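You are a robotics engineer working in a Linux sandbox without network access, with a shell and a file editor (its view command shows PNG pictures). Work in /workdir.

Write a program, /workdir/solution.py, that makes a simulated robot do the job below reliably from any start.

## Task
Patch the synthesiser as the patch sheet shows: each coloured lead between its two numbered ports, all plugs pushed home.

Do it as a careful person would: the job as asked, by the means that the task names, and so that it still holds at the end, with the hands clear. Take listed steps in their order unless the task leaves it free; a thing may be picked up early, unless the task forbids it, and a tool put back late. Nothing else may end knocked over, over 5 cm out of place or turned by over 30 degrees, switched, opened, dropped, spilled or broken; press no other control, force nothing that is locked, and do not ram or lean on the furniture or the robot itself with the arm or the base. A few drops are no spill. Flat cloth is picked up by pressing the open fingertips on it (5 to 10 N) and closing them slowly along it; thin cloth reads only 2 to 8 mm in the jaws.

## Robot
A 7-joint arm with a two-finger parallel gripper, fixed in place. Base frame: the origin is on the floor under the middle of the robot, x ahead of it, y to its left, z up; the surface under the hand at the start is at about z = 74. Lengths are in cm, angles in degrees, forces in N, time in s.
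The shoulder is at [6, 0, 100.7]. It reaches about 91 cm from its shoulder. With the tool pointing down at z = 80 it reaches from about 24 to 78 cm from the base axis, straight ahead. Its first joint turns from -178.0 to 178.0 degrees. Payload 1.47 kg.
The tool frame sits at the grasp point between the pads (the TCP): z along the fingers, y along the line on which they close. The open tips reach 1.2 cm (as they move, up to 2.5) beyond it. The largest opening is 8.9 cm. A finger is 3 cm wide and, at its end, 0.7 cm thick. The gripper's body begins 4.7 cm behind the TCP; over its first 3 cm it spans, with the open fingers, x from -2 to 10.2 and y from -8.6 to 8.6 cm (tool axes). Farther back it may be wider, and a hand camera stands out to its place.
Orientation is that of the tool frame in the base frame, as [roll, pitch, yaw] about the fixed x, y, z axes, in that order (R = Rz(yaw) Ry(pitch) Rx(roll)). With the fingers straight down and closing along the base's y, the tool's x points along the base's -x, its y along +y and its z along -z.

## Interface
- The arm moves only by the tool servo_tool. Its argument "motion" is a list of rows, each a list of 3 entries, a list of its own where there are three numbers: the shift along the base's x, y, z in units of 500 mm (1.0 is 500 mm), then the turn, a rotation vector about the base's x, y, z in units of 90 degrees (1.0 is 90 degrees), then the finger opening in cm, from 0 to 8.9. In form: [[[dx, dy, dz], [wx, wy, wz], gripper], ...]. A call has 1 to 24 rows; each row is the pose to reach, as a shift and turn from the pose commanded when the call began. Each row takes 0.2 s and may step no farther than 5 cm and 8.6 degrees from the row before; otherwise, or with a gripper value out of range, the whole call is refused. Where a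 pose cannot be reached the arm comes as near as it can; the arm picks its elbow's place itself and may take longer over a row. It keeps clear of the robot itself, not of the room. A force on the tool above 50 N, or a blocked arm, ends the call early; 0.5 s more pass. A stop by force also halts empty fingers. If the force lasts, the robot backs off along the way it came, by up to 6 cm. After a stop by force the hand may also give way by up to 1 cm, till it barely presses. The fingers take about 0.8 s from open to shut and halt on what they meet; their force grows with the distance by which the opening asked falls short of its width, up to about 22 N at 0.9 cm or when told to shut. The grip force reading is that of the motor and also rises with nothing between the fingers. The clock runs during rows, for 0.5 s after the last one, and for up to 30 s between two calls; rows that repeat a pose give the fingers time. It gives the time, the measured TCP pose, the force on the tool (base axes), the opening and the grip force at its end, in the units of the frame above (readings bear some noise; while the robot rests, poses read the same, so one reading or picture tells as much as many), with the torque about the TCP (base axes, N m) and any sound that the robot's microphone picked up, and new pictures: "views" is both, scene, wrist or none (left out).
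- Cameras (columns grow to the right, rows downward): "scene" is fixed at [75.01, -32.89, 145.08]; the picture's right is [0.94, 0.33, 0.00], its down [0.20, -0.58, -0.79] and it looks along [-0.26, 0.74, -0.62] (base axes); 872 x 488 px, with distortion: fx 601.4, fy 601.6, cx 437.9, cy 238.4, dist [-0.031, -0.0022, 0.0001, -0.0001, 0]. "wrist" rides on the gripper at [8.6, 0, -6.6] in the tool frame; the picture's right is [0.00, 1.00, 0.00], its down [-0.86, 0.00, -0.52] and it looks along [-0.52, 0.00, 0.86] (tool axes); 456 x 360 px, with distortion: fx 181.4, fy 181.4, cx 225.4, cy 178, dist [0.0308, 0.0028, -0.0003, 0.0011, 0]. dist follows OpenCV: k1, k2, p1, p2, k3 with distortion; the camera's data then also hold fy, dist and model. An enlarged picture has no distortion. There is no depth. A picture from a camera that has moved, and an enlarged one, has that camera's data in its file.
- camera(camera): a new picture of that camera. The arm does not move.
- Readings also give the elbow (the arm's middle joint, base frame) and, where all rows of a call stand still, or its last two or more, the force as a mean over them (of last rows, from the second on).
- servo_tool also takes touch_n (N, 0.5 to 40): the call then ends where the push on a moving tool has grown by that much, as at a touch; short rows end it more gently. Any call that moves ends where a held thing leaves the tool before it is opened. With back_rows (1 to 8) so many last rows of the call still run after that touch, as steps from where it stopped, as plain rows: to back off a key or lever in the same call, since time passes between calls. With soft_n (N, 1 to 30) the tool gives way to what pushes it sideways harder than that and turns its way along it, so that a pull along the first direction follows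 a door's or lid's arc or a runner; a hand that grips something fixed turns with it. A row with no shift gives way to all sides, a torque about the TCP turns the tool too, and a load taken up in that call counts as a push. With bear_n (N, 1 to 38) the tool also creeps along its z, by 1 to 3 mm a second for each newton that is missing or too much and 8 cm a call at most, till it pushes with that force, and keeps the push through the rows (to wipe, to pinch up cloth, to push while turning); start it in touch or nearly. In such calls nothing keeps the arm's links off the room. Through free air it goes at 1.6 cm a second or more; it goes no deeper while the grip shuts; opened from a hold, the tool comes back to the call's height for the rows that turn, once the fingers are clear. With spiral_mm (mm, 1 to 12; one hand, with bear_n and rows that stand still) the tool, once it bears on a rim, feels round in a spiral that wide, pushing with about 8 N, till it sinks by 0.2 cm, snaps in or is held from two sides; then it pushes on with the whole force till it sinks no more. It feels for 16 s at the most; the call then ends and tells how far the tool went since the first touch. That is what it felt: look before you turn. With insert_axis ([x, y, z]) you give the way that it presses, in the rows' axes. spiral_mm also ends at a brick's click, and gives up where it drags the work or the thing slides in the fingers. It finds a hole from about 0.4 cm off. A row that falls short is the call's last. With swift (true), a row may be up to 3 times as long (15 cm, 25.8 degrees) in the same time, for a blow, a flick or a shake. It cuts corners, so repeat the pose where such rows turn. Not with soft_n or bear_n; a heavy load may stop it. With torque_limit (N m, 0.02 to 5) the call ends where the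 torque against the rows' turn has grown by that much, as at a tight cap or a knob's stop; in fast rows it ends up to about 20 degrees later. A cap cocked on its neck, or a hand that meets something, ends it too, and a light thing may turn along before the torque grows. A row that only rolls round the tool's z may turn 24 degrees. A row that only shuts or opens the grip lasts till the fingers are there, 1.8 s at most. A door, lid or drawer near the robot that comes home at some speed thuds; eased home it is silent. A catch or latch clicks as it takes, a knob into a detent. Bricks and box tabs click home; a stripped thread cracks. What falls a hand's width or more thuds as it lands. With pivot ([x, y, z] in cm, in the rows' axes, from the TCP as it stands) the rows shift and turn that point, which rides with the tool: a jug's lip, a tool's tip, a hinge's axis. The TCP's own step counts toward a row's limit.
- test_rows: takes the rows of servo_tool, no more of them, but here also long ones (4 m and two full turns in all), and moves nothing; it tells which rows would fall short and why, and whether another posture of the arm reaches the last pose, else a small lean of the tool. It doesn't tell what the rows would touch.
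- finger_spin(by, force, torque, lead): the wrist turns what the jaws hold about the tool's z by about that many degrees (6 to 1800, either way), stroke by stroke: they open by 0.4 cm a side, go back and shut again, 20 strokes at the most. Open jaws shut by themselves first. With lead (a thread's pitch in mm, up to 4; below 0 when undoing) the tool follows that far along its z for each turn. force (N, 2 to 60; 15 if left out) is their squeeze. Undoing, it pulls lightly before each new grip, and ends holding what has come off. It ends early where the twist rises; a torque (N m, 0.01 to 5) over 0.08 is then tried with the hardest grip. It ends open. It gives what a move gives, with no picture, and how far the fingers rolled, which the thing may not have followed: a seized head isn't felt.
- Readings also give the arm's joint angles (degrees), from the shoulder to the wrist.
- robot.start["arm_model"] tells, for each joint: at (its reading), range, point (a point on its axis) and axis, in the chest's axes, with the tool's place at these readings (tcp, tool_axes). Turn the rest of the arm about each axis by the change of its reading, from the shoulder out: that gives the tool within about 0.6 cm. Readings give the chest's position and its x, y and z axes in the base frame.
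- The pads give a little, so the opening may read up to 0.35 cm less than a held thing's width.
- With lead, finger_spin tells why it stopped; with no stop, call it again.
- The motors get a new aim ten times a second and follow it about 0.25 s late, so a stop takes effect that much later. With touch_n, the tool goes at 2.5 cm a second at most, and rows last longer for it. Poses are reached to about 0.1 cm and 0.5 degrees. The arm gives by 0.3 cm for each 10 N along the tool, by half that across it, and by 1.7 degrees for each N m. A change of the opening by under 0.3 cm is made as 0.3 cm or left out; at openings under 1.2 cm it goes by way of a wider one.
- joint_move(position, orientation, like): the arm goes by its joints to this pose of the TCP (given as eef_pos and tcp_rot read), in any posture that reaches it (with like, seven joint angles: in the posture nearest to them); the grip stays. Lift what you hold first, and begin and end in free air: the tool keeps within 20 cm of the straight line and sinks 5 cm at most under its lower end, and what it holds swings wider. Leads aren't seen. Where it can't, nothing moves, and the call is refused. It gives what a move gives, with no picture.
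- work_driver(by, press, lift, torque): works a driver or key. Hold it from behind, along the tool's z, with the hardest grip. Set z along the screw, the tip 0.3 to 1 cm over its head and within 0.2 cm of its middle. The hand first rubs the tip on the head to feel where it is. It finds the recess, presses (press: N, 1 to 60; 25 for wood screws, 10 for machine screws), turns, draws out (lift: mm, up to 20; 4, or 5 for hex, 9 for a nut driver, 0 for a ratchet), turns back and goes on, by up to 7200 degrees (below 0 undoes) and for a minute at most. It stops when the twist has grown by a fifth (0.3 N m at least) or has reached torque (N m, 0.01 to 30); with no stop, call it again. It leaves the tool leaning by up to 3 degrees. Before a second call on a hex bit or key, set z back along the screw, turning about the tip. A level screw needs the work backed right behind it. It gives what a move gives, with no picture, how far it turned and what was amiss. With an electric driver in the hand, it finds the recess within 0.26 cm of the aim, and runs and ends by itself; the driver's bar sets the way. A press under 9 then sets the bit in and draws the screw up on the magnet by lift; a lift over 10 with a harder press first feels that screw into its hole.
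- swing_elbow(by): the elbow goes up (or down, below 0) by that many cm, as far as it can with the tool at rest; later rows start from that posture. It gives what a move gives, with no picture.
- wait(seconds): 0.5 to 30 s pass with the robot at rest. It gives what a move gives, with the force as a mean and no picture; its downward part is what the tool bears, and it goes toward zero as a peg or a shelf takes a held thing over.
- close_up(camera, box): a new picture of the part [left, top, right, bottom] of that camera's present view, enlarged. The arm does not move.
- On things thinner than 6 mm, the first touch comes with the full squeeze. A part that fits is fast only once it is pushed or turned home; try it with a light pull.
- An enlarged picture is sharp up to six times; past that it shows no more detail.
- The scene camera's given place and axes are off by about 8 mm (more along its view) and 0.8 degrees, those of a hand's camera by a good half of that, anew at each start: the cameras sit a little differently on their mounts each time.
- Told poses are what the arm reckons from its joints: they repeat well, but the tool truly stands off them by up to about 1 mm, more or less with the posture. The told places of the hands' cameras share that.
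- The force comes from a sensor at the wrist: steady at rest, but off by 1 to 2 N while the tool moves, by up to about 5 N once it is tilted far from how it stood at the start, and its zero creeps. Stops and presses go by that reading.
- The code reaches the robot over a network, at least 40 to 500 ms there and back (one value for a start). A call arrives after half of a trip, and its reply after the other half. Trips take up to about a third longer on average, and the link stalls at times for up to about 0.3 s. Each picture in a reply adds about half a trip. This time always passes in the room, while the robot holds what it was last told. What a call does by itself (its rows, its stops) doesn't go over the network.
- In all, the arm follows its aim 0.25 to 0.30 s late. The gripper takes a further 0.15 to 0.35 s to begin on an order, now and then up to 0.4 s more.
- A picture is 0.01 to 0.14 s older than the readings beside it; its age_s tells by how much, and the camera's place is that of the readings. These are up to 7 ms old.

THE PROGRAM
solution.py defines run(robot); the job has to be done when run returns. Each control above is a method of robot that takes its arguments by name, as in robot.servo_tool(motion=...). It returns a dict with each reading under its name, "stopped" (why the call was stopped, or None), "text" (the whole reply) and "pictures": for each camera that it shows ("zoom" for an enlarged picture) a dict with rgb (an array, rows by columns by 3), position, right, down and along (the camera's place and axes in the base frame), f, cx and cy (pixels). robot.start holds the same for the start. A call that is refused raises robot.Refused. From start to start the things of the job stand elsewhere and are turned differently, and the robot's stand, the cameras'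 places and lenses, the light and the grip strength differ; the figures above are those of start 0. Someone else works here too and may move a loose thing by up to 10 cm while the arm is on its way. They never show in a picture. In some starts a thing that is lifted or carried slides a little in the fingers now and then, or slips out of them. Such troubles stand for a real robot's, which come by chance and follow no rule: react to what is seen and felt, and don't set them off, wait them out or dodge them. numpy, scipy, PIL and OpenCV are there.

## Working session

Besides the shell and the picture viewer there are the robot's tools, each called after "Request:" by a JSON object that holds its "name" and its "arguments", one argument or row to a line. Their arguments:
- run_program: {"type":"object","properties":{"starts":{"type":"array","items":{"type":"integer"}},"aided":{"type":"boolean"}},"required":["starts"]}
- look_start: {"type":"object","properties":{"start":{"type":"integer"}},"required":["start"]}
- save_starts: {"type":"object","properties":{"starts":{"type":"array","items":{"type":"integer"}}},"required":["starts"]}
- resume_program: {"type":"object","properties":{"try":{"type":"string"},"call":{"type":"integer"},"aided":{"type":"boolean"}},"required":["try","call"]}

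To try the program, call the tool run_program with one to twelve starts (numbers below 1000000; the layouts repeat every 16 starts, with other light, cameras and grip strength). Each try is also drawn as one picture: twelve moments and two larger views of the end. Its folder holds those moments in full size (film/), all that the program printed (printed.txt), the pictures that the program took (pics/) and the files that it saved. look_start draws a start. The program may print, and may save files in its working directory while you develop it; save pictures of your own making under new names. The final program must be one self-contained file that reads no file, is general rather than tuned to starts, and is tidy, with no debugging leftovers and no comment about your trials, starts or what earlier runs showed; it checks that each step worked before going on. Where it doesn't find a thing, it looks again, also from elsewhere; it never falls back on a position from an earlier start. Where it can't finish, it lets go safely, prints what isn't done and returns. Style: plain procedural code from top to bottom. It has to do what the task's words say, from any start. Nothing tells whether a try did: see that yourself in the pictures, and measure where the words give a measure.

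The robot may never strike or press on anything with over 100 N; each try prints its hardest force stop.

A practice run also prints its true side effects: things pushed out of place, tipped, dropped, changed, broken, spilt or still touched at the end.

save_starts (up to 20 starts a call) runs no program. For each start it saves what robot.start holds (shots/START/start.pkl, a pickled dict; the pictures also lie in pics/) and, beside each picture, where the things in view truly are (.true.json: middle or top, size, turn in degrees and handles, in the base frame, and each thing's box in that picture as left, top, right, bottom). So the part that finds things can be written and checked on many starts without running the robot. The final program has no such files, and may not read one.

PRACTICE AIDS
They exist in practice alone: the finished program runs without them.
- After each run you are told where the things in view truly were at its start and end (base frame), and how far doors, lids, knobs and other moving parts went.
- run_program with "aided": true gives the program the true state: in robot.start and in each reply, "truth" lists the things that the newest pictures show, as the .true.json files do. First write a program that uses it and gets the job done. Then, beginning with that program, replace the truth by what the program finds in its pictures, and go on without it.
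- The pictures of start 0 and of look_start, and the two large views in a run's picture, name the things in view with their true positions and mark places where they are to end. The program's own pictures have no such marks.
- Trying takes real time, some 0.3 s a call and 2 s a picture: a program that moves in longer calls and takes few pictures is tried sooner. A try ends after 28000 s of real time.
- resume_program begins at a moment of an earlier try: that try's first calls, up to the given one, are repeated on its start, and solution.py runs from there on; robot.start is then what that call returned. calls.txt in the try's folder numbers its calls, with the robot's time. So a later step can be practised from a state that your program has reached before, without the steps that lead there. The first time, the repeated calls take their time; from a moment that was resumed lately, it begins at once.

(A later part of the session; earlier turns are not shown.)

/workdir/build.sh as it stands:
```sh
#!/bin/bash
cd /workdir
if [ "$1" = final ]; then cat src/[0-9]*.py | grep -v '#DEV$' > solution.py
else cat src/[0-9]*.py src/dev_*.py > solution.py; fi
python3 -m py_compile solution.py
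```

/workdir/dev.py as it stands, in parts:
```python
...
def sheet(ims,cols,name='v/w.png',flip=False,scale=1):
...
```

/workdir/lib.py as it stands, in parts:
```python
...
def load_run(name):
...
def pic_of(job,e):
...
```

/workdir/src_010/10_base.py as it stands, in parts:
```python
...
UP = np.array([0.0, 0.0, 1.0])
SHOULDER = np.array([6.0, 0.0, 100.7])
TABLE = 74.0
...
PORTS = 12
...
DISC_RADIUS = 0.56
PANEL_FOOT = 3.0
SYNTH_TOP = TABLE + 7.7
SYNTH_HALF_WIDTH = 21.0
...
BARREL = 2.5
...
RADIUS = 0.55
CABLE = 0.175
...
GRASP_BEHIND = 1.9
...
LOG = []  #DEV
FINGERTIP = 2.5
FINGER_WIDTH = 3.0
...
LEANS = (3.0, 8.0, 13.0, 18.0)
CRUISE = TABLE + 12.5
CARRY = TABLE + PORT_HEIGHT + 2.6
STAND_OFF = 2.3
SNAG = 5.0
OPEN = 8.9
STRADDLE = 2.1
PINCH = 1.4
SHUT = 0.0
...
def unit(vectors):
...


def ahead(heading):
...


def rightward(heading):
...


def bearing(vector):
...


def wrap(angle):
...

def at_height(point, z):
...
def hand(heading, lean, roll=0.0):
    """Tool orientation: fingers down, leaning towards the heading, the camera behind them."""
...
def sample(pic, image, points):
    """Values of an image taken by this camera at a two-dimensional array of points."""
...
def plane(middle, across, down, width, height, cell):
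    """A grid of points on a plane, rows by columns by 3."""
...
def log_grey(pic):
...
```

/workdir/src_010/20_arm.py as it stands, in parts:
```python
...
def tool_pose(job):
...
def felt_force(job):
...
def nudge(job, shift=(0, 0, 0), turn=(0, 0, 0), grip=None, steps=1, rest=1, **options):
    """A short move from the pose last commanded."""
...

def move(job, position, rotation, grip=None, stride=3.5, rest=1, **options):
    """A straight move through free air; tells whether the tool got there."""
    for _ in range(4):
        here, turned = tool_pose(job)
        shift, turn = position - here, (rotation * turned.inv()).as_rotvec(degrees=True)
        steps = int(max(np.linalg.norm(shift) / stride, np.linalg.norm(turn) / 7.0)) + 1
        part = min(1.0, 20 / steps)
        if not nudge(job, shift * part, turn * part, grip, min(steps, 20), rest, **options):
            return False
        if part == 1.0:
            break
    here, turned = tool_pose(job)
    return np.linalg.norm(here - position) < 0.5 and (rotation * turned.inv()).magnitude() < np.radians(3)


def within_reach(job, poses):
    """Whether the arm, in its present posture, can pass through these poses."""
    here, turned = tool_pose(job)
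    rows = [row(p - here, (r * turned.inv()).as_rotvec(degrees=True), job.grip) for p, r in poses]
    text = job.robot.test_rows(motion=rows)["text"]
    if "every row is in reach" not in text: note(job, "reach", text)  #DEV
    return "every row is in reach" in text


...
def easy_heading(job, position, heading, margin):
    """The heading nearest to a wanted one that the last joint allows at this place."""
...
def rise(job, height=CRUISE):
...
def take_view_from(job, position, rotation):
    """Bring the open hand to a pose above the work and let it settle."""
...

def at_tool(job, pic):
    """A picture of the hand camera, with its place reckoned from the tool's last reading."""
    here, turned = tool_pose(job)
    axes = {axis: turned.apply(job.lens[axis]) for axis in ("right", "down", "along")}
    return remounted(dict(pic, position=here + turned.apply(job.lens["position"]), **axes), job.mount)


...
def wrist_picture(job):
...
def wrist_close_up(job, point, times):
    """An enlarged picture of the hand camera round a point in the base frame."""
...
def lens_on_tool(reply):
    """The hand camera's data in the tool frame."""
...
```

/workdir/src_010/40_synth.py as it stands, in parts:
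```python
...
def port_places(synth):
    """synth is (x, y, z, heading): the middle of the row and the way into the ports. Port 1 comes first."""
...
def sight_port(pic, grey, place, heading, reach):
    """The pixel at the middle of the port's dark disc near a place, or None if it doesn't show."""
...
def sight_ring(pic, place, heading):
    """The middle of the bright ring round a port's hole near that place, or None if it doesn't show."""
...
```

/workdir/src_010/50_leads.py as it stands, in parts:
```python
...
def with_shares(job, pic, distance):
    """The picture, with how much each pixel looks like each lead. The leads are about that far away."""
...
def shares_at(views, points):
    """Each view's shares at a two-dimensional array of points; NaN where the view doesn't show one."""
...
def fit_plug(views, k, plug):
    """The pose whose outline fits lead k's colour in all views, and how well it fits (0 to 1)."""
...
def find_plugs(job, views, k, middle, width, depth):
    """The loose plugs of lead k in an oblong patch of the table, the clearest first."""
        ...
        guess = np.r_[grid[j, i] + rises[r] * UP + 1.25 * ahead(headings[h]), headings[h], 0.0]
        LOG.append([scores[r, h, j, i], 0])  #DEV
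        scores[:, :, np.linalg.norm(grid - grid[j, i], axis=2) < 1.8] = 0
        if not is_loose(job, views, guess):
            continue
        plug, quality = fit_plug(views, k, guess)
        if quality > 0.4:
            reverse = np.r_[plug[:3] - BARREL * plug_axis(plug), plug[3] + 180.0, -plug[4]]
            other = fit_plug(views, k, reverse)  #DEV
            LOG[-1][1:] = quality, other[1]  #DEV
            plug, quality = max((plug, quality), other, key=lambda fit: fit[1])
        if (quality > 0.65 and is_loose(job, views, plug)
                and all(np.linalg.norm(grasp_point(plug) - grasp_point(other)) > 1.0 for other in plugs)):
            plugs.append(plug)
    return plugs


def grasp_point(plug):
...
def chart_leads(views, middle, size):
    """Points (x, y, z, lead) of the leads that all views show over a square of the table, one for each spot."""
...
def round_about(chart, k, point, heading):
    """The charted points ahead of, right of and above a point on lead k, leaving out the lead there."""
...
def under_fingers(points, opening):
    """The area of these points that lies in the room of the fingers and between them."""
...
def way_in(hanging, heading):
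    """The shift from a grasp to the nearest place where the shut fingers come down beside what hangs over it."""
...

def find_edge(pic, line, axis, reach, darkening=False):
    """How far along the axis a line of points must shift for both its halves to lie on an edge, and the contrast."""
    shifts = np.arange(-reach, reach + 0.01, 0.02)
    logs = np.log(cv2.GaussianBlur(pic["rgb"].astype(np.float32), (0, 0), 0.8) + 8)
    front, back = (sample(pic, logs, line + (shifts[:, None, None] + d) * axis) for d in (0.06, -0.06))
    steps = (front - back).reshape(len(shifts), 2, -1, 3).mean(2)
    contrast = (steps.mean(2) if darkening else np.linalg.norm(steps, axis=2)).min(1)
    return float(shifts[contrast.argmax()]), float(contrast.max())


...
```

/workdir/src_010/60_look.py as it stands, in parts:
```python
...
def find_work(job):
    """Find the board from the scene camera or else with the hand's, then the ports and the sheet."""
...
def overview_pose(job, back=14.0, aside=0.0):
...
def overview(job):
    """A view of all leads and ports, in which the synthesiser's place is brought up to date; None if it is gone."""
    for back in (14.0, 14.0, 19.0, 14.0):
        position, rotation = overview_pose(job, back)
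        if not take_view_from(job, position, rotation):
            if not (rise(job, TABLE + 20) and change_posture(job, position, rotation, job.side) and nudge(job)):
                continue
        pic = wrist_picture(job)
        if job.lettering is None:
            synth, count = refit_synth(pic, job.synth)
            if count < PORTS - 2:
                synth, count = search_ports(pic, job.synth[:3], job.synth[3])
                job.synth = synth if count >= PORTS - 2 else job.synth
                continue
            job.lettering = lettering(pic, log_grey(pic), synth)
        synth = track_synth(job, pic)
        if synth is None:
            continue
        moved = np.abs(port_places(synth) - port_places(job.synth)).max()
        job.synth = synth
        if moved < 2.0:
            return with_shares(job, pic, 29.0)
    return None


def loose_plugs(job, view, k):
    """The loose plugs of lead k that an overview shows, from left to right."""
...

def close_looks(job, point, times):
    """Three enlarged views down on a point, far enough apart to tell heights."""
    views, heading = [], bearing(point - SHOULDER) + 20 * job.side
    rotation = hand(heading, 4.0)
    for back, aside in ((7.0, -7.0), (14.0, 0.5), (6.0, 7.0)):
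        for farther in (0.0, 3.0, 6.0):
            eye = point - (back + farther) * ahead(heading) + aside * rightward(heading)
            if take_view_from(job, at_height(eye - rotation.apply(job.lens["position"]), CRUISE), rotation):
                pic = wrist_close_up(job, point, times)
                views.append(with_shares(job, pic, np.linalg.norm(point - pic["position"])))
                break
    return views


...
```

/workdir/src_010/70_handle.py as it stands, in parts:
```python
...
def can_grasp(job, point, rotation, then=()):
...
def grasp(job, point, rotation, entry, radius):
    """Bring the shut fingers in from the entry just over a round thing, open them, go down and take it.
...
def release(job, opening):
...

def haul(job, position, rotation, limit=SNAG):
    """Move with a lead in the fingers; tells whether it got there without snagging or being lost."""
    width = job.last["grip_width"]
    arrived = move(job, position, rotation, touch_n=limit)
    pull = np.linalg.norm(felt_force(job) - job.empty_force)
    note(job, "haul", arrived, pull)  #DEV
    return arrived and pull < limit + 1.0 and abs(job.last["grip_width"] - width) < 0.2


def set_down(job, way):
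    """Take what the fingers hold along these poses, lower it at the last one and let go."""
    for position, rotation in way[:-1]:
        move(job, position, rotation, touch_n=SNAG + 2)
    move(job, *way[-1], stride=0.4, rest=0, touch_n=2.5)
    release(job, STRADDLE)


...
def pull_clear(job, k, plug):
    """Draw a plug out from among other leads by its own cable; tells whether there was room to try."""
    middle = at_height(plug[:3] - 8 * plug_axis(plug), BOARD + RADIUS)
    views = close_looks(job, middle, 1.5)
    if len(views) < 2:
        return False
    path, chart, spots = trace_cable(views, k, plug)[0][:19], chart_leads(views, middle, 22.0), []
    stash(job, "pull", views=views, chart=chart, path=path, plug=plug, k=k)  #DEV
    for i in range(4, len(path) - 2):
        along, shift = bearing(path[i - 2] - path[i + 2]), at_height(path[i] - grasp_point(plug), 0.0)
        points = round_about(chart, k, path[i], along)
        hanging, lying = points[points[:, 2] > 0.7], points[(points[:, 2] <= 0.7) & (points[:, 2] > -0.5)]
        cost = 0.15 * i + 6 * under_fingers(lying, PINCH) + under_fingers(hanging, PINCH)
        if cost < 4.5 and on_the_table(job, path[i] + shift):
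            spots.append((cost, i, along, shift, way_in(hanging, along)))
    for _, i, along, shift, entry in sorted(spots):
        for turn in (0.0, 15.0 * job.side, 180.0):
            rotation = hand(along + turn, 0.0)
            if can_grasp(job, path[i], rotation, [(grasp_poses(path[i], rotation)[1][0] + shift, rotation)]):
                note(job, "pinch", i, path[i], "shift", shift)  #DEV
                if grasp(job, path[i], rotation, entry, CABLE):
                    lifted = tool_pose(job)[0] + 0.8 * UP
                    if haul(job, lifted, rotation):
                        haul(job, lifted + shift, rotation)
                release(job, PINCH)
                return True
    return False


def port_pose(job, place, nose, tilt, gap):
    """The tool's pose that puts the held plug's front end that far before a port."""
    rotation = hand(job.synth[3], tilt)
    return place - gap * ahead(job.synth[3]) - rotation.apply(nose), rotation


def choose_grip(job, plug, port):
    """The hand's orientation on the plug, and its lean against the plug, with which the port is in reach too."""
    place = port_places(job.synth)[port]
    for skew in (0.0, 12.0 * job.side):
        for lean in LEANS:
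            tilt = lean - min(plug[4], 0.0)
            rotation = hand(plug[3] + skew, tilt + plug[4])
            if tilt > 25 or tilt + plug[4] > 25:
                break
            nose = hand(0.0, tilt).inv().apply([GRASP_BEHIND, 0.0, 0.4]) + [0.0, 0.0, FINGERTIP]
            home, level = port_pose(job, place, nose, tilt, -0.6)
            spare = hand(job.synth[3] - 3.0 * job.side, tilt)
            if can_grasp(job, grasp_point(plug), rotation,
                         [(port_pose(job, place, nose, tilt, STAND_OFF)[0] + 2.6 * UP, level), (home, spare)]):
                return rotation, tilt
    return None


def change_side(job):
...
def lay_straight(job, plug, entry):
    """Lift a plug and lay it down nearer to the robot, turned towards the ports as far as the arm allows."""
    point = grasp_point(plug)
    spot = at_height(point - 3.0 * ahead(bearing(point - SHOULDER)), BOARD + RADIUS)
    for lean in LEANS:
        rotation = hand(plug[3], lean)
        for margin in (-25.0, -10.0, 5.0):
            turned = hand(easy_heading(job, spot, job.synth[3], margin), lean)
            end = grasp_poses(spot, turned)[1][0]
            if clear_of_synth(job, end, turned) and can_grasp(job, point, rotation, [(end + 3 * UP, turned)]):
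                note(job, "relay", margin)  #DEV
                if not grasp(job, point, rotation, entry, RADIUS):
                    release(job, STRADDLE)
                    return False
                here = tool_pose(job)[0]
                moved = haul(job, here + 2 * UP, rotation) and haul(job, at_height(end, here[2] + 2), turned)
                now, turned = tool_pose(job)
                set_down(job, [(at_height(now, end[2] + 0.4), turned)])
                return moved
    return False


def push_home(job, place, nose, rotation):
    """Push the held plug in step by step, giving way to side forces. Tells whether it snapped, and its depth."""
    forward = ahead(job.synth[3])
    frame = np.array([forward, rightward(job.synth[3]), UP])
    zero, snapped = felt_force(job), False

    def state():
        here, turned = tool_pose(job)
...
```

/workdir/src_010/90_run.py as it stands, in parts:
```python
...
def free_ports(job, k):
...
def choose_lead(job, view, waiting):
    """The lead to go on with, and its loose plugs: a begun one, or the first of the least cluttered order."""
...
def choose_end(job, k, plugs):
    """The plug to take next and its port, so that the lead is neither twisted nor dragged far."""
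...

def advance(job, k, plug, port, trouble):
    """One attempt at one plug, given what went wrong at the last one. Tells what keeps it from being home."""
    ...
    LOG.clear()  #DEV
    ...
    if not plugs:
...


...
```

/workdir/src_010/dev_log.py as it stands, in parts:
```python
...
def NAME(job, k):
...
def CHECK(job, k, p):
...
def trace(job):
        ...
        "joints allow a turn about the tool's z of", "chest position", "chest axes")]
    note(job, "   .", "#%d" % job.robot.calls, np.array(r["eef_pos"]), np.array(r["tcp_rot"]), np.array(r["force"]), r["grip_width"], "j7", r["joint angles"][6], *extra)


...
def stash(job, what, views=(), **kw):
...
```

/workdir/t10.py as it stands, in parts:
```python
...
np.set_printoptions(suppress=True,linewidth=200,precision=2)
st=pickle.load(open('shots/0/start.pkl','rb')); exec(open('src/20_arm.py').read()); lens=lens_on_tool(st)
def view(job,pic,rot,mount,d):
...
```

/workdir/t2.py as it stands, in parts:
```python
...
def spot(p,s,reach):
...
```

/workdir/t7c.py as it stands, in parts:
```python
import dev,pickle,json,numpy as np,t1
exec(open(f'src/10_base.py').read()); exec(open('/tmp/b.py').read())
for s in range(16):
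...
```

```bash
cd /workdir && cat > t25.py <<'E'
from lib import *
import re
ims=[]
for name in ('010_start0','010_start3','010_start8','010_start10','008_start10','008_start8'):
    job,P,S=load_run(name)
    L=open(f'runs/{name}/out.txt').read(); out=[]
    for m in re.finditer(r'pic (\d+) seat_gap\n *[0-9.]+ seat (\d+) (\S+)',L):
        e=P[int(m[1])]; pic=pic_of(job,e); Sy=e['synth']; place=port_places(Sy)[int(m[2])-1]
        fw,right=ahead(Sy[3]),rightward(Sy[3])
        rgb=cv2.GaussianBlur(pic['rgb'].astype(np.float32),(0,0),0.7)
        top=place+RADIUS*UP
        strip=sample(pic,rgb,plane(top-0.3*fw,right,-fw,0.4,1.1,0.02)).mean(1)
        face=np.median(sample(pic,rgb,plane(place+0.55*UP,right,-UP,1.5,0.3,0.05))[:,np.r_[:5,-5:0]].reshape(-1,3),axis=0)
        r=(strip/face).max(1)
        gap=0.02*np.clip((0.65-r)/0.25,0,1).sum()
        out.append('%s:%.2f(%.2f)'%(m[2],gap,r.min()))
    print(name,*out)
E
python3 t25.py; python3 -c "
import dev,numpy as np
from PIL import Image
dev.sheet([np.array(Image.open('/workdir/runs/010_start3/film/'+f).convert('RGB')) for f in ('03_117s.png','04_177s.png','05_249s.png','07_486s.png')],2,scale=0.8)"
```

```text
010_start0 11:0.00(0.80) 10:0.00(0.63) 9:0.00(0.95) 7:0.00(0.81) 2:0.00(0.83) 5:0.00(0.79) 8:0.00(0.88) 4:0.00(0.64) 12:0.00(0.69) 6:0.00(0.70)
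010_start3 5:0.00(0.70) 2:0.01(0.58) 9:0.00(0.86) 7:0.00(0.98) 10:0.00(0.74) 11:0.00(0.62) 12:0.02(0.55) 6:0.05(0.45) 8:0.00(0.92) 4:0.00(0.89)
010_start8 2:0.00(0.75) 5:0.00(0.72) 9:0.00(0.84) 7:0.00(0.85) 8:0.00(0.92) 4:0.00(0.76) 11:0.00(0.67) 10:0.00(0.87) 12:0.02(0.57) 6:0.04(0.42)
010_start10 9:0.17(0.25) 7:0.00(0.80) 2:0.03(0.50) 5:0.00(0.68) 4:0.00(0.87) 8:0.00(0.66) 11:0.07(0.37) 10:0.00(0.72) 6:0.06(0.40) 12:0.05(0.52)
008_start10 2:0.12(0.24) 4:0.00(0.82) 11:0.15(0.23)
008_start8 9:0.13(0.27) 7:0.06(0.44) 8:0.00(0.78) 4:0.14(0.30) 11:0.05(0.51) 12:0.06(0.54)
```

View /workdir/v/w.png

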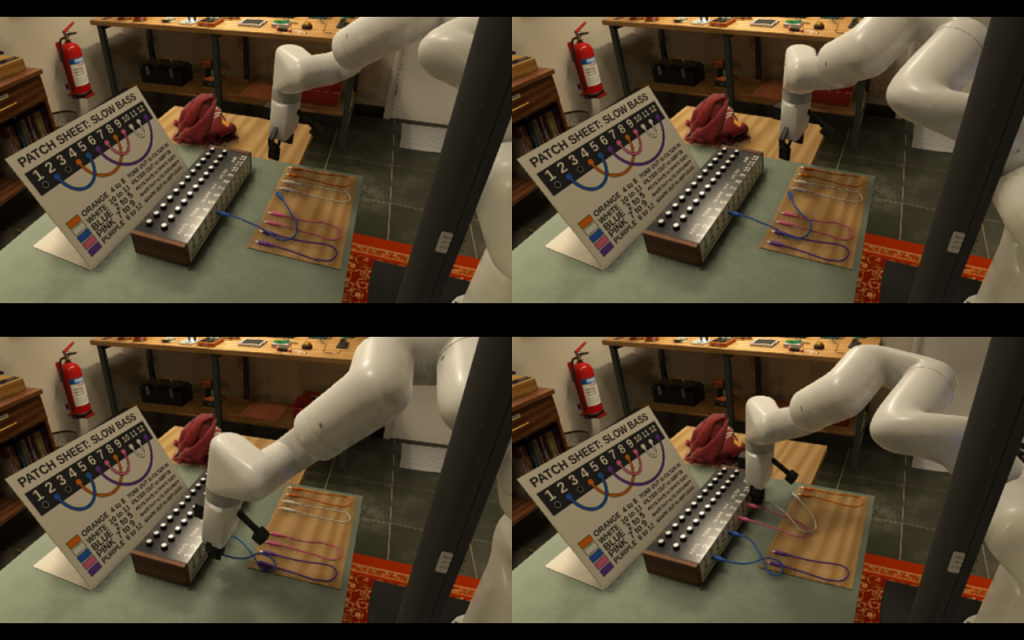

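```bash
cd /workdir && cat > edit.py <<'E'
def sub(f,a,b):
    f='/workdir/src/'+f
    s=open(f).read(); assert s.count(a)==1,(f,a,s.count(a)); open(f,'w').write(s.replace(a,b))
def between(f,a,b,new):
    """replace from a up to (not including) b; b None = end of file"""
    f='/workdir/src/'+f
    s=open(f).read(); assert s.count(a)==1,(f,a,s.count(a)); i=s.index(a); j=len(s) if b is None else s.index(b,i+1)
    open(f,'w').write(s[:i]+new+s[j:])
E
python3 - <<'E'
from edit import *
sub('10_base.py','PANEL_FOOT = 3.0\n','')
sub('10_base.py','SNAG = 5.0\n','SNAG = 5.0\nFIRM = 18.0\nATTEMPTS = 10\n')

# ---- arm
between('20_arm.py','def move(','def within_reach','''def raise_elbow(job):
    """Bring the elbow back up from wherever the last joint's limit has pushed it."""
    try:
        job.last = job.robot.swing_elbow(by=25.0)
    except job.robot.Refused as why:
        note(job, "refused", why)  #DEV
        return
    trace(job)  #DEV


def meets_itself(job):
    return "robot's body" in (job.last["stopped"] or "")


def move(job, position, rotation, grip=None, stride=3.5, rest=1, **options):
    """A straight move through free air; tells whether the tool got there."""
    for _ in range(4):
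        here, turned = tool_pose(job)
        shift, turn = position - here, (rotation * turned.inv()).as_rotvec(degrees=True)
        steps = int(max(np.linalg.norm(shift) / stride, np.linalg.norm(turn) / 7.0)) + 1
        part = min(1.0, 20 / steps)
        if nudge(job, shift * part, turn * part, grip, min(steps, 20), rest, **options):
            if part == 1.0:
                break
        elif meets_itself(job):
            raise_elbow(job)
        else:
            return False
    here, turned = tool_pose(job)
    return np.linalg.norm(here - position) < 0.5 and (rotation * turned.inv()).magnitude() < np.radians(3)


''')
sub('20_arm.py','''def at_tool(job, pic):''','''def take_view_with_eye(job, eye, rotation):
    """Likewise, at cruising height, with the camera over a given spot."""
    return take_view_from(job, at_height(eye - rotation.apply(job.lens["position"]), CRUISE), rotation)


def at_tool(job, pic):''')

# ---- leads
sub('50_leads.py','''            other = fit_plug(views, k, reverse)  #DEV
            LOG[-1][1:] = quality, other[1]  #DEV
            plug, quality = max((plug, quality), other, key=lambda fit: fit[1])
''','''            plug, quality = max((plug, quality), fit_plug(views, k, reverse), key=lambda fit: fit[1])
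        LOG[-1][1] = quality  #DEV
''')
between('50_leads.py','def find_edge(',None,'''def rim_contrast(pic, middles, axis):
    """For each of these places, how clearly the upper side of a barrel's rim shows there, on both sides of the pin."""
    right = unit(np.cross(axis, UP))
    angle = np.radians(np.r_[-55:-22:4, 23:56:4])[:, None]
    rims = middles[:, None] + (RADIUS - 0.02) * (np.sin(angle) * right + np.cos(angle) * np.cross(right, axis))
    logs = np.log(cv2.GaussianBlur(pic["rgb"].astype(np.float32), (0, 0), 0.8) + 8)
    steps = sample(pic, logs, rims + 0.06 * axis) - sample(pic, logs, rims - 0.06 * axis)
    return np.linalg.norm(steps.reshape(len(middles), 2, -1, 3).mean(2), axis=2).min(1)


''')

# ---- look
sub('60_look.py','''        pic = wrist_picture(job)
        if job.lettering is None:''','''        pic = wrist_picture(job)
        raise_elbow(job)
        if job.lettering is None:''')
between('60_look.py','def close_looks(',None,'''def search_lead(job, k, attempt):
    """The loose plugs of lead k as they show from other places than that of the overview."""
    for back, aside in np.roll([(12.0, -14.0), (24.0, 0.0), (12.0, 14.0)], attempt, axis=0):
        if take_view_from(job, *overview_pose(job, back, aside)):
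            plugs = loose_plugs(job, with_shares(job, wrist_picture(job), 29.0), k)
            if plugs:
                return plugs
    return []


def close_looks(job, point, times, turn=20.0):
    """Three enlarged views down on a point, far enough apart to tell heights."""
    views, heading = [], bearing(point - SHOULDER) + turn * job.side
    for back, aside in ((7.0, -7.0), (14.0, 0.5), (6.0, 7.0)):
        for farther in (0.0, 3.0, 6.0):
            eye = point - (back + farther) * ahead(heading) + aside * rightward(heading)
            if take_view_with_eye(job, eye, hand(heading, 4.0)):
                pic = wrist_close_up(job, point, times)
                views.append(with_shares(job, pic, np.linalg.norm(point - pic["position"])))
                break
    return views


def held_view(job, nose):
    here, turned = tool_pose(job)
    return at_tool(job, wrist_close_up(job, here + turned.apply(nose) + 0.5 * UP, 6.0))


def sight_nose(job, pic, nose, axis):
    """Where the held plug's front end shows near where it should be, in the tool frame; None if it doesn't."""
    here, turned = tool_pose(job)
    across = np.array([0.0, 1.0, 0.0])
    shifts, asides = np.mgrid[-0.6:0.61:0.02, -0.24:0.25:0.03].reshape(2, -1, 1)
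    contrast = rim_contrast(pic, here + turned.apply(nose + shifts * axis + asides * across), turned.apply(axis))
    best = np.argmax(contrast / (1 + (shifts[:, 0] / 0.3) ** 4))
    note(job, "nose", nose, shifts[best, 0], contrast[best], asides[best, 0])  #DEV
    if contrast[best] < 0.2 or abs(shifts[best, 0]) > 0.4:
        return None
    return nose + asides[best] * across + shifts[best] * (0.25 * axis + 0.67 * np.cross(across, axis))


def crescent(pic, place, heading):
    """How far a plug stands out of its port, by how much of the port's dark disc shows above its barrel."""
    rgb = cv2.GaussianBlur(pic["rgb"].astype(np.float32), (0, 0), 0.7)
    top, right = place + RADIUS * UP, rightward(heading)
    strip = sample(pic, rgb, plane(top - 0.35 * ahead(heading), right, -ahead(heading), 0.4, 1.1, 0.02)).mean(1)
    panel = sample(pic, rgb, plane(top, right, -UP, 1.5, 0.3, 0.05))[:, np.r_[:5, -5:0]]
    light = (strip / (np.median(panel, axis=(0, 1)) + 1)).max(1)
    return 0.02 * float(np.clip((0.65 - light) / 0.25, 0, 1).sum())


def inspect_port(job, port):
    """How far the plug in a port stands out: infinitely far if the port is empty, None if neither shows."""
    place, heading = port_places(job.synth)[port], job.synth[3]
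    for back, lean in ((13.0, 13.0), (16.0, 22.0)):
        eye = place - back * ahead(heading)
        if not take_view_with_eye(job, eye, hand(easy_heading(job, place, heading, 8.0), lean)):
            continue
        pic = wrist_close_up(job, place - ahead(heading), 5.0)
        barrel = plane(place - 1.8 * ahead(heading) + RADIUS * UP, rightward(heading), ahead(heading), 0.6, 1.2, 0.1)
        colour = np.nan_to_num(shares_at([with_shares(job, pic, back + 5.0)], barrel)[..., job.seated[port]]).mean()
        note(job, "seat", port + 1, colour, crescent(pic, place, heading))  #DEV
        if colour > 0.3:
            return crescent(pic, place, heading)
        if sight_port(pic, log_grey(pic), place, heading, 0.4) is not None:
            return np.inf
    return None


''')

# ---- handle
between('70_handle.py','def push_home(',None,'''def push_home(job, place, nose, rotation, most):
    """Push a plug in step by step, giving way to side forces, till it stands a firm push after its snap.

    Tells whether its pin went into the hole."""
    forward = ahead(job.synth[3])
    frame = np.array([forward, rightward(job.synth[3]), UP])
    zero, width = felt_force(job), job.last["grip_width"]

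    def state():
        here, turned = tool_pose(job)
        return (here + turned.apply(nose) - place) @ forward, frame @ (felt_force(job) - zero), turned

    if state()[0] < -1.5 and not nudge(job, (-0.7 - state()[0]) * forward, steps=10, rest=0, touch_n=6):
        if state()[0] < -1.0:
            nudge(job, rest=2, bear_n=8, spiral_mm=4, insert_axis=forward.tolist())
            note(job, "spiral", state()[0], state()[1])  #DEV
    peak, deepest = 0.0, 0.45
    for _ in range(40):
        depth, force, turned = state()
        note(job, "push", depth, force)  #DEV
        peak = max(peak, -force[0])
        if "heard: snap" in job.last["text"]:
            most, deepest = min(most, max(FIRM, peak + 4.0)), depth + 0.4
        if -force[0] > (11.0 if depth < -1.0 else most) or depth > deepest or job.last["grip_width"] < width - 0.2:
            break
        nudge(job, 0.13 * forward + 0.03 * force[1:] @ frame[1:],
              0.5 * (rotation * turned.inv()).as_rotvec(degrees=True), rest=2, pivot=turned.apply(nose).tolist())
    for _ in range(4):
        force = state()[1]
        if np.linalg.norm(force) < 4:
            break
        nudge(job, 0.03 * force @ frame, rest=2)
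    return depth > -1.0


def leave_port(job, rotation):
    """Let go of a plug in its port and lift the hand off it."""
    nudge(job, grip=STRADDLE - 0.2, rest=2)
    move(job, tool_pose(job)[0] + 3.5 * UP - 0.7 * ahead(job.synth[3]), rotation, rest=0)
    rise(job)


def press_again(job, port, gap):
    """Take the cable right behind a plug that stands out of its port, and push on the end of its barrel."""
    place, behind = port_places(job.synth)[port], BARREL + FINGER_WIDTH / 2
    point = place - (behind + gap + 0.35) * ahead(job.synth[3])
    for lean in LEANS:
        rotation = hand(job.synth[3], lean)
        nose = in_fingers(lean, behind, 0.7)
        if can_grasp(job, point, rotation, [port_pose(job, place, nose, lean, -0.5)]):
            if grasp(job, point, rotation, np.zeros(3), CABLE):
                push_home(job, place, nose, rotation, 27.0)
            leave_port(job, rotation)
            return


def way_to_port(job, plug, place, before, level, hanging):
    """Poses from the grasp: back from under what hangs over the plug, up, across and down before the port."""
    here, turned = tool_pose(job)
    over, forward = before + (CARRY - place[2]) * UP, ahead(job.synth[3])
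    way = [(here, turned)]
    if under_fingers(hanging - [2.0, 0.0, 0.0], SHUT) + under_fingers(hanging, SHUT) > 0.15:
        way.append((here - 3.5 * ahead(plug[3]) + 0.7 * UP, turned))
    lifted = way[-1][0] - max(5.0 - (place - way[-1][0]) @ forward, 0.0) * forward
    return way + [(at_height(lifted, max(over[2], here[2] + 1.5)), turned), (over, level), (before, level)]


def plug_in(job, plug, port, rotation, tilt, hanging, port_hidden):
    """Take a plug to a port and push it home. Tells what went wrong, if anything; the fingers end empty."""
    held = grasp(job, grasp_point(plug), rotation, way_in(hanging, plug[3]), RADIUS)
    here, turned = tool_pose(job)
    axis = hand(0.0, tilt).inv().apply(ahead(0.0))
    aimed = turned.inv().apply(grasp_point(plug) - here) * [1, 0, 1] + GRASP_BEHIND * axis
    note(job, "grip", job.last["grip_width"], here[2], aimed, tilt)  #DEV
    nose = sight_nose(job, held_view(job, aimed), aimed, axis) if held else None
    if nose is None:
        release(job, STRADDLE)
        return "no clean grip"
    place = port_places(job.synth)[port]
    before, level = port_pose(job, place, nose, tilt, STAND_OFF)
    way = way_to_port(job, plug, place, before, level, hanging)
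    for leg in range(1, len(way)):
        trouble = haul(job, *way[leg])
        if trouble == "slipped out":
            release(job, STRADDLE)
        elif trouble:
            set_down(job, way[leg - 1::-1])
        if trouble:
            return trouble
    nudge(job)
    pic = held_view(job, nose)
    now, ring = sight_nose(job, pic, aimed, axis), sight_ring(pic, place, job.synth[3])
    note(job, "refit", None if ring is None else ring - place)  #DEV
    slid = now is None or np.linalg.norm(now - nose) > 0.25
    if slid or (ring is None and not port_hidden):
        set_down(job, way[-2::-1])
        return "slid in the fingers" if slid else "port not seen"
    place = (place if ring is None else ring) + 0.08 * UP
    move(job, *port_pose(job, place, now, tilt, STAND_OFF - 0.4), rest=2)
    if not push_home(job, place, now, level, 25.0):
        set_down(job, way[::-1])
        return "missed the port"
    leave_port(job, level)
    return None


''')
between('70_handle.py','def haul(','def set_down','''def haul(job, position, rotation):
    """Move with a lead in the fingers. Tells what went wrong, if anything."""
    width = job.last["grip_width"]
    arrived = move(job, position, rotation, touch_n=SNAG)
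    pull = np.linalg.norm(felt_force(job) - job.empty_force)
    note(job, "haul", arrived, pull)  #DEV
    if job.last["grip_width"] < width - 0.2:
        return "slipped out"
    if pull > SNAG + 1.0 or "force" in (job.last["stopped"] or ""):
        return "snagged"
    return None if arrived else "out of reach"


''')
sub('70_handle.py','''                    if haul(job, lifted, rotation):
''','''                    if not haul(job, lifted, rotation):
''')
sub('70_handle.py','''                moved = haul(job, here + 2 * UP, rotation) and haul(job, at_height(end, here[2] + 2), turned)
''','''                trouble = haul(job, here + 2 * UP, rotation) or haul(job, at_height(end, here[2] + 2), turned)
''')
sub('70_handle.py','''                return moved
''','''                return trouble != "snagged"
''')
sub('70_handle.py','''def port_pose(''','''def in_fingers(tilt, before, above):
    """The point so far before and above the middle of the fingertips when the hand tilts, in the tool frame."""
    return hand(0.0, tilt).inv().apply([before, 0.0, above]) + [0.0, 0.0, FINGERTIP]


def port_pose(''')
sub('70_handle.py','''            nose = hand(0.0, tilt).inv().apply([GRASP_BEHIND, 0.0, 0.4]) + [0.0, 0.0, FINGERTIP]
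''','''            nose = in_fingers(tilt, GRASP_BEHIND, 0.4)
''')

# ---- run
between('90_run.py','def advance(',None,'''def advance(job, k, plug, port, troubles):
    """One attempt at one plug, given what went wrong before. Tells what keeps it from being in its port."""
    views = close_looks(job, grasp_point(plug), 2.0, 20.0 + 30.0 * (troubles.count("not seen") % 2))
    LOG.clear()  #DEV
    plugs = find_plugs(job, views, k, grasp_point(plug), 14.0, 14.0) if len(views) > 1 else []
    note(job, "close", NAME(job, k), port + 1, LOG, *[CHECK(job, k, p) for p in plugs])  #DEV
    if not plugs:
        stash(job, "lost", views=views, plug=plug, k=k)  #DEV
        return "not seen"
    plug = min(plugs, key=lambda other: np.linalg.norm(grasp_point(other) - grasp_point(plug)))
    chart = chart_leads(views, grasp_point(plug), 14.0)
    stash(job, "grasp", views=views, chart=chart, plug=plug, k=k)  #DEV
    points = round_about(chart, k, grasp_point(plug), plug[3])
    hanging, crowded = points[points[:, 2] > 0.5], under_fingers(points, STRADDLE) > 0.15
    note(job, "way", under_fingers(hanging, STRADDLE), under_fingers(points, STRADDLE))  #DEV
    last = troubles[-1]
    if last == "snagged" or (last == "no clean grip" and (crowded or troubles[-2] == last)):
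        if pull_clear(job, k, plug):
            return "drawn clear"
    for _ in range(2 if last != "out of reach" else 0):
        grip = choose_grip(job, plug, port)
        if grip is not None:
            return plug_in(job, plug, port, *grip, hanging, last == "port not seen")
        change_side(job)
    if wrap(plug[3] - bearing(plug[:3] - SHOULDER)) * job.side < 0:
        change_side(job)
    if lay_straight(job, plug, way_in(hanging, plug[3])):
        return "laid straight"
    return "drawn clear" if pull_clear(job, k, plug) else "no way to take it"


def check_seats(job):
    """Look at the plugs not yet seen to be home, and press one that stands out. Tells whether one was pressed."""
    for port in sorted(set(job.seated) - job.home):
        gap = inspect_port(job, port)
        if gap is None:
            continue
        if gap == np.inf:
            del job.seated[port]
        elif gap < 0.1:
            job.home.add(port)
        elif job.presses[port] < 3:
            job.presses[port] += 1
            note(job, "== press", port + 1, gap)  #DEV
            press_again(job, port, gap)
            return True
    return False


def patch(job):
    """Plug in one end after another, looking afresh each time, and at the end inspect all plugs once more."""
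    troubles, inspected = [[None] for _ in job.leads], False
    while (view := overview(job)) is not None:
        if check_seats(job):
            continue
        waiting = [k for k in range(len(job.leads)) if free_ports(job, k) and len(troubles[k]) <= ATTEMPTS]
        if not waiting:
            if inspected:
                return
            job.home, inspected = set(), True
            continue
        k, plugs = choose_lead(job, view, waiting)
        if not plugs or troubles[k][-1] == "not seen":
            stash(job, "none", views=[view], k=k)  #DEV
            plugs = search_lead(job, k, len(troubles[k])) or plugs
        trouble, inspected = "not seen", False
        if plugs:
            plug, port = choose_end(job, k, plugs)
            trouble = advance(job, k, plug, port, troubles[k])
            if trouble is None:
                job.seated[port] = k
        note(job, "==", NAME(job, k), port + 1 if plugs else "none", trouble)  #DEV
        troubles[k].append(trouble)
    print("The synthesiser is no longer to be seen.")


def run(robot):
    job = SimpleNamespace(robot=robot, last=robot.start, grip=OPEN, side=1, lens=lens_on_tool(robot.start),
                          mount=np.zeros(6), synth=None, lettering=None, empty_force=None,
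                          leads=[], seated={}, home=set(), presses=[0] * PORTS)
    try:
        if find_work(job):
            patch(job)
    except robot.Refused as why:
        print("The robot refused to go on:", why)
    release(job, max(job.grip, STRADDLE))
    rise(job, TABLE + 22)
    empty = [port + 1 for k in range(len(job.leads)) for port in free_ports(job, k)]
    unsure = [port + 1 for port in job.seated if port not in job.home]
    if not job.leads:
        print("Nothing is patched: the synthesiser or its sheet was not found.")
    elif empty or unsure:
        print(f"Not done. Ports without their plug: {sorted(empty)}; plugs not seen to be home: {sorted(unsure)}.")
    else:
        print("All leads are patched and all plugs are home.")
''')
sub('dev_log.py','''"j7", r["joint angles"][6], *extra)''','''"j7", r["joint angles"][6], "el", r["elbow"][2], *extra)''')
E
tail -c 200 src/50_leads.py | cat -A | tail -4; ./build.sh && python3 - <<'E'
import sys; sys.path.insert(0,'/workdir')
from lib import *
import re
for name in ('010_start0','010_start3','010_start8','010_start10'):
    job,P,S=load_run(name)
    L=open(f'/workdir/runs/{name}/out.txt').read(); out=[]
    logs=[]
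    note=lambda job,*a: logs.append(a)
    import lib; lib.note=note
    for m in re.finditer(r'grip \S+ \S+ (\[.*\]) (\S+)\n|pic (\d+) held_view\n *[0-9.]+ nose (\[.*\]) (\S+) (\S+) (\S+)',L):
        if m[1]: tilt=float(m[2]); continue
        e=P[int(m[3])]; job.last=dict(eef_pos=e['pos'],tcp_rot=e['rot']); job.mount=e['mount']
        axis=hand(0.0,tilt).inv().apply(ahead(0.0))
        sight_nose(job,at_tool(job,e['pic']),np.array(eval(m[4])),axis)
        a=logs[-1]
        if abs(a[2]-float(m[5]))>0.03 or abs(a[4]-float(m[7]))>0.04: print(name,m[3],m[5],m[6],m[7],'->',np.round(a[2:],2))
    for m in re.finditer(r'pic (\d+) seat_gap\n *[0-9.]+ seat (\d+) (\S+)',L):
        e=P[int(m[1])]; pic=pic_of(job,e); Sy=e['synth']; port=int(m[2])-1; place=port_places(Sy)[port]; heading=Sy[3]
        k=[i for i,l in enumerate(job.leads) if port in l.ports][0]
        barrel = plane(place - 1.8 * ahead(heading) + RADIUS * UP, rightward(heading), ahead(heading), 0.6, 1.2, 0.1)
        colour = np.nan_to_num(shares_at([with_shares(job, pic, 16.0)], barrel)[..., k]).mean()
        out.append('%s:%.2f/%.2f'%(m[2],colour,crescent(pic,place,heading)))
    print(name,*out)
E
```

```text
    steps = sample(pic, logs, rims + 0.06 * axis) - sample(pic, logs, rims - 0.06 * axis)$
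    return np.linalg.norm(steps.reshape(len(middles), 2, -1, 3).mean(2), axis=2).min(1)$
$
$
010_start0 11:0.97/0.00 10:0.97/0.01 9:1.00/0.00 7:1.00/0.00 2:1.00/0.00 5:1.00/0.00 8:1.00/0.00 4:1.00/0.00 12:1.00/0.00 6:1.00/0.00
010_start3 113 0.16 0.90 -0.09 -> [ 0.12  0.88 -0.06]
010_start3 5:1.00/0.00 2:1.00/0.02 9:1.00/0.00 7:1.00/0.00 10:0.98/0.00 11:0.97/0.00 12:1.00/0.04 6:1.00/0.06 8:0.99/0.00 4:0.99/0.00
010_start8 71 0.58 1.12 -0.09 -> [-0.1   1.04  0.06]
010_start8 2:1.00/0.00 5:1.00/0.00 9:1.00/0.00 7:1.00/0.00 8:1.00/0.00 4:1.00/0.00 11:0.97/0.00 10:0.97/0.00 12:1.00/0.03 6:1.00/0.05
010_start10 64 -0.46 0.59 0.03 -> [-0.04  0.32 -0.03]
010_start10 9:1.00/0.18 7:1.00/0.00 2:1.00/0.04 5:1.00/0.00 4:1.00/0.00 8:1.00/0.00 11:0.98/0.07 10:0.98/0.00 6:1.00/0.06 12:1.00/0.07
```

```bash
cd /workdir && python3 - <<'E'
from edit import *
sub('90_run.py','''    for _ in range(2 if last != "out of reach" else 0):
        grip = choose_grip(job, plug, port)
        if grip is not None:
            return plug_in(job, plug, port, *grip, hanging, last == "port not seen")
        change_side(job)
''','''    if last != "out of reach":
        grip = choose_grip(job, plug, port)
        if grip is None:
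            change_side(job)
            grip = choose_grip(job, plug, port)
        if grip is not None:
            return plug_in(job, plug, port, *grip, hanging, last == "port not seen")
''')
E
cat > src/dev_test.py <<'E'


# forced faults: first plug pushed too lightly, second plug first "out of reach", stop after two leads
_push_home, _choose_grip, _choose_lead = push_home, choose_grip, choose_lead
_N = dict(push=0, grip=0)


def push_home(job, place, nose, rotation, most):
    _N["push"] += most < 26
    return _push_home(job, place, nose, rotation, 7.0 if most < 26 and _N["push"] in (1, 3) else most)


def choose_grip(job, plug, port):
    _N["grip"] += 1
    return None if _N["grip"] in (2, 3) else _choose_grip(job, plug, port)


def choose_lead(job, view, waiting):
    if len(job.seated) >= 3:
        job.home = set()
        check_seats(job)
        raise job.robot.Refused("test over")
    return _choose_lead(job, view, waiting)
E
./build.sh
```

```text
(no output)
```

Request:
{"name": "run_program", "arguments": {
  "starts": [17,31],
  "aided": true
}}

```text
start 17: the program ran to its end; ended at 583 s after 335 calls; force stops 0; side effects: none; picture: runs/011_start17/film.png
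truly, at the start (base frame, cm): orange synth lead middle [60.9, -1.7, 74.7]; orange synth plug middle [69.5, 4.3, 74.9], turned 135.0 degrees; orange synth plug middle [66.9, 6.9, 74.9], turned 135.0 degrees; white synth lead middle [55.7, 3.4, 74.7]; white synth plug middle [64.3, 9.5, 74.9], turned 135.0 degrees; white synth plug middle [61.7, 12.1, 74.9], turned 135.0 degrees; blue synth lead middle [50.4, 8.7, 74.7]; blue synth plug middle [59.1, 14.7, 74.9], turned 135.0 degrees; blue synth plug middle [56.5, 17.4, 74.9], turned 135.0 degrees; pink synth lead middle [45.2, 14.0, 74.7]; pink synth plug middle [53.8, 20.0, 74.9], turned 135.0 degrees; pink synth plug middle [51.2, 22.6, 74.9], turned 135.0 degrees; purple synth lead middle [40.0, 19.2, 74.7]; purple synth plug middle [48.6, 25.2, 74.9], turned 135.0 degrees; purple synth plug middle [46.0, 27.8, 74.9], turned 135.0 degrees; lead board middle [52.3, 10.6, 74.2], turned 135.0 degrees
truly, at the end (base frame, cm): orange synth lead middle [60.9, -1.7, 74.7]; orange synth plug middle [69.5, 4.3, 75.0], turned 135.0 degrees; orange synth plug middle [66.9, 6.9, 75.0], turned 135.0 degrees; white synth lead middle [55.7, 3.4, 74.7]; white synth plug middle [64.3, 9.5, 75.0], turned 135.0 degrees; white synth plug middle [61.7, 12.1, 75.0], turned 135.0 degrees; blue synth lead middle [43.4, 30.6, 75.8]; blue synth plug middle [47.2, 40.2, 77.6], turned 133.0 degrees; blue synth plug middle [53.2, 33.0, 77.5], turned 135.0 degrees; pink synth lead middle [53.4, 15.2, 75.4]; pink synth plug middle [61.7, 24.0, 77.6], turned 134.0 degrees; pink synth plug middle [51.6, 25.1, 75.0], turned 165.0 degrees; purple synth lead middle [40.0, 19.2, 74.6]; purple synth plug middle [48.6, 25.2, 75.0], turned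 135.0 degrees; purple synth plug middle [46.0, 27.8, 75.0], turned 135.0 degrees; patchable synthesiser middle [64.8, 33.4, 77.9], turned -47.0 degrees
The robot refused to go on: test over
Not done. Ports without their plug: [4, 6, 7, 8, 10, 11, 12]; plugs not seen to be home: [5, 9].

start 31: the program ran to its end; ended at 528 s after 358 calls; force stops 0; side effects: none; picture: runs/011_start31/film.png
truly, at the start (base frame, cm): orange synth lead middle [33.5, 32.3, 74.7]; orange synth plug middle [43.9, 30.8, 74.9], turned 92.0 degrees; orange synth plug middle [43.7, 34.4, 74.9], turned 92.0 degrees; white synth lead middle [33.2, 39.6, 74.7]; white synth plug middle [43.6, 38.2, 74.9], turned 92.0 degrees; white synth plug middle [43.5, 41.8, 74.9], turned 92.0 degrees; blue synth lead middle [33.0, 47.1, 74.7]; blue synth plug middle [43.4, 45.5, 74.9], turned 92.0 degrees; blue synth plug middle [43.3, 49.2, 74.9], turned 92.0 degrees; pink synth lead middle [32.7, 54.5, 74.7]; pink synth plug middle [43.1, 52.9, 74.9], turned 92.0 degrees; pink synth plug middle [43.0, 56.6, 74.9], turned 92.0 degrees; purple synth lead middle [32.5, 61.9, 74.7]; purple synth plug middle [42.9, 60.3, 74.9], turned 92.0 degrees; purple synth plug middle [42.8, 64.0, 74.9], turned 92.0 degrees; lead board middle [35.6, 47.1, 74.2], turned 92.0 degrees
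truly, at the end (base frame, cm): orange synth lead middle [33.5, 32.3, 74.7]; orange synth plug middle [43.9, 30.8, 75.0], turned 92.0 degrees; orange synth plug middle [43.7, 34.4, 75.0], turned 92.0 degrees; white synth lead middle [36.6, 36.5, 75.6]; white synth plug middle [48.3, 36.3, 77.6], turned 94.0 degrees; white synth plug middle [44.6, 42.4, 75.0], turned 104.0 degrees; blue synth lead middle [37.8, 59.5, 76.1]; blue synth plug middle [48.3, 54.9, 77.6], turned 91.0 degrees; blue synth plug middle [47.5, 64.1, 77.5], turned 94.0 degrees; pink synth lead middle [32.7, 54.5, 74.7]; pink synth plug middle [43.1, 52.9, 75.0], turned 92.0 degrees; pink synth plug middle [43.0, 56.6, 75.0], turned 92.0 degrees; purple synth lead middle [32.5, 61.9, 74.7]; purple synth plug middle [42.9, 60.3, 75.0], turned 92.0 degrees; purple synth plug middle [42.8, 64.0, 75.0], turned 92.0 degrees; patchable synthesiser middle [56.6, 50.5, 77.9], turned -89.0 degrees
The robot refused to go on: test over
Not done. Ports without their plug: [4, 6, 7, 8, 9, 10, 12]; plugs not seen to be home: [2, 11].
```

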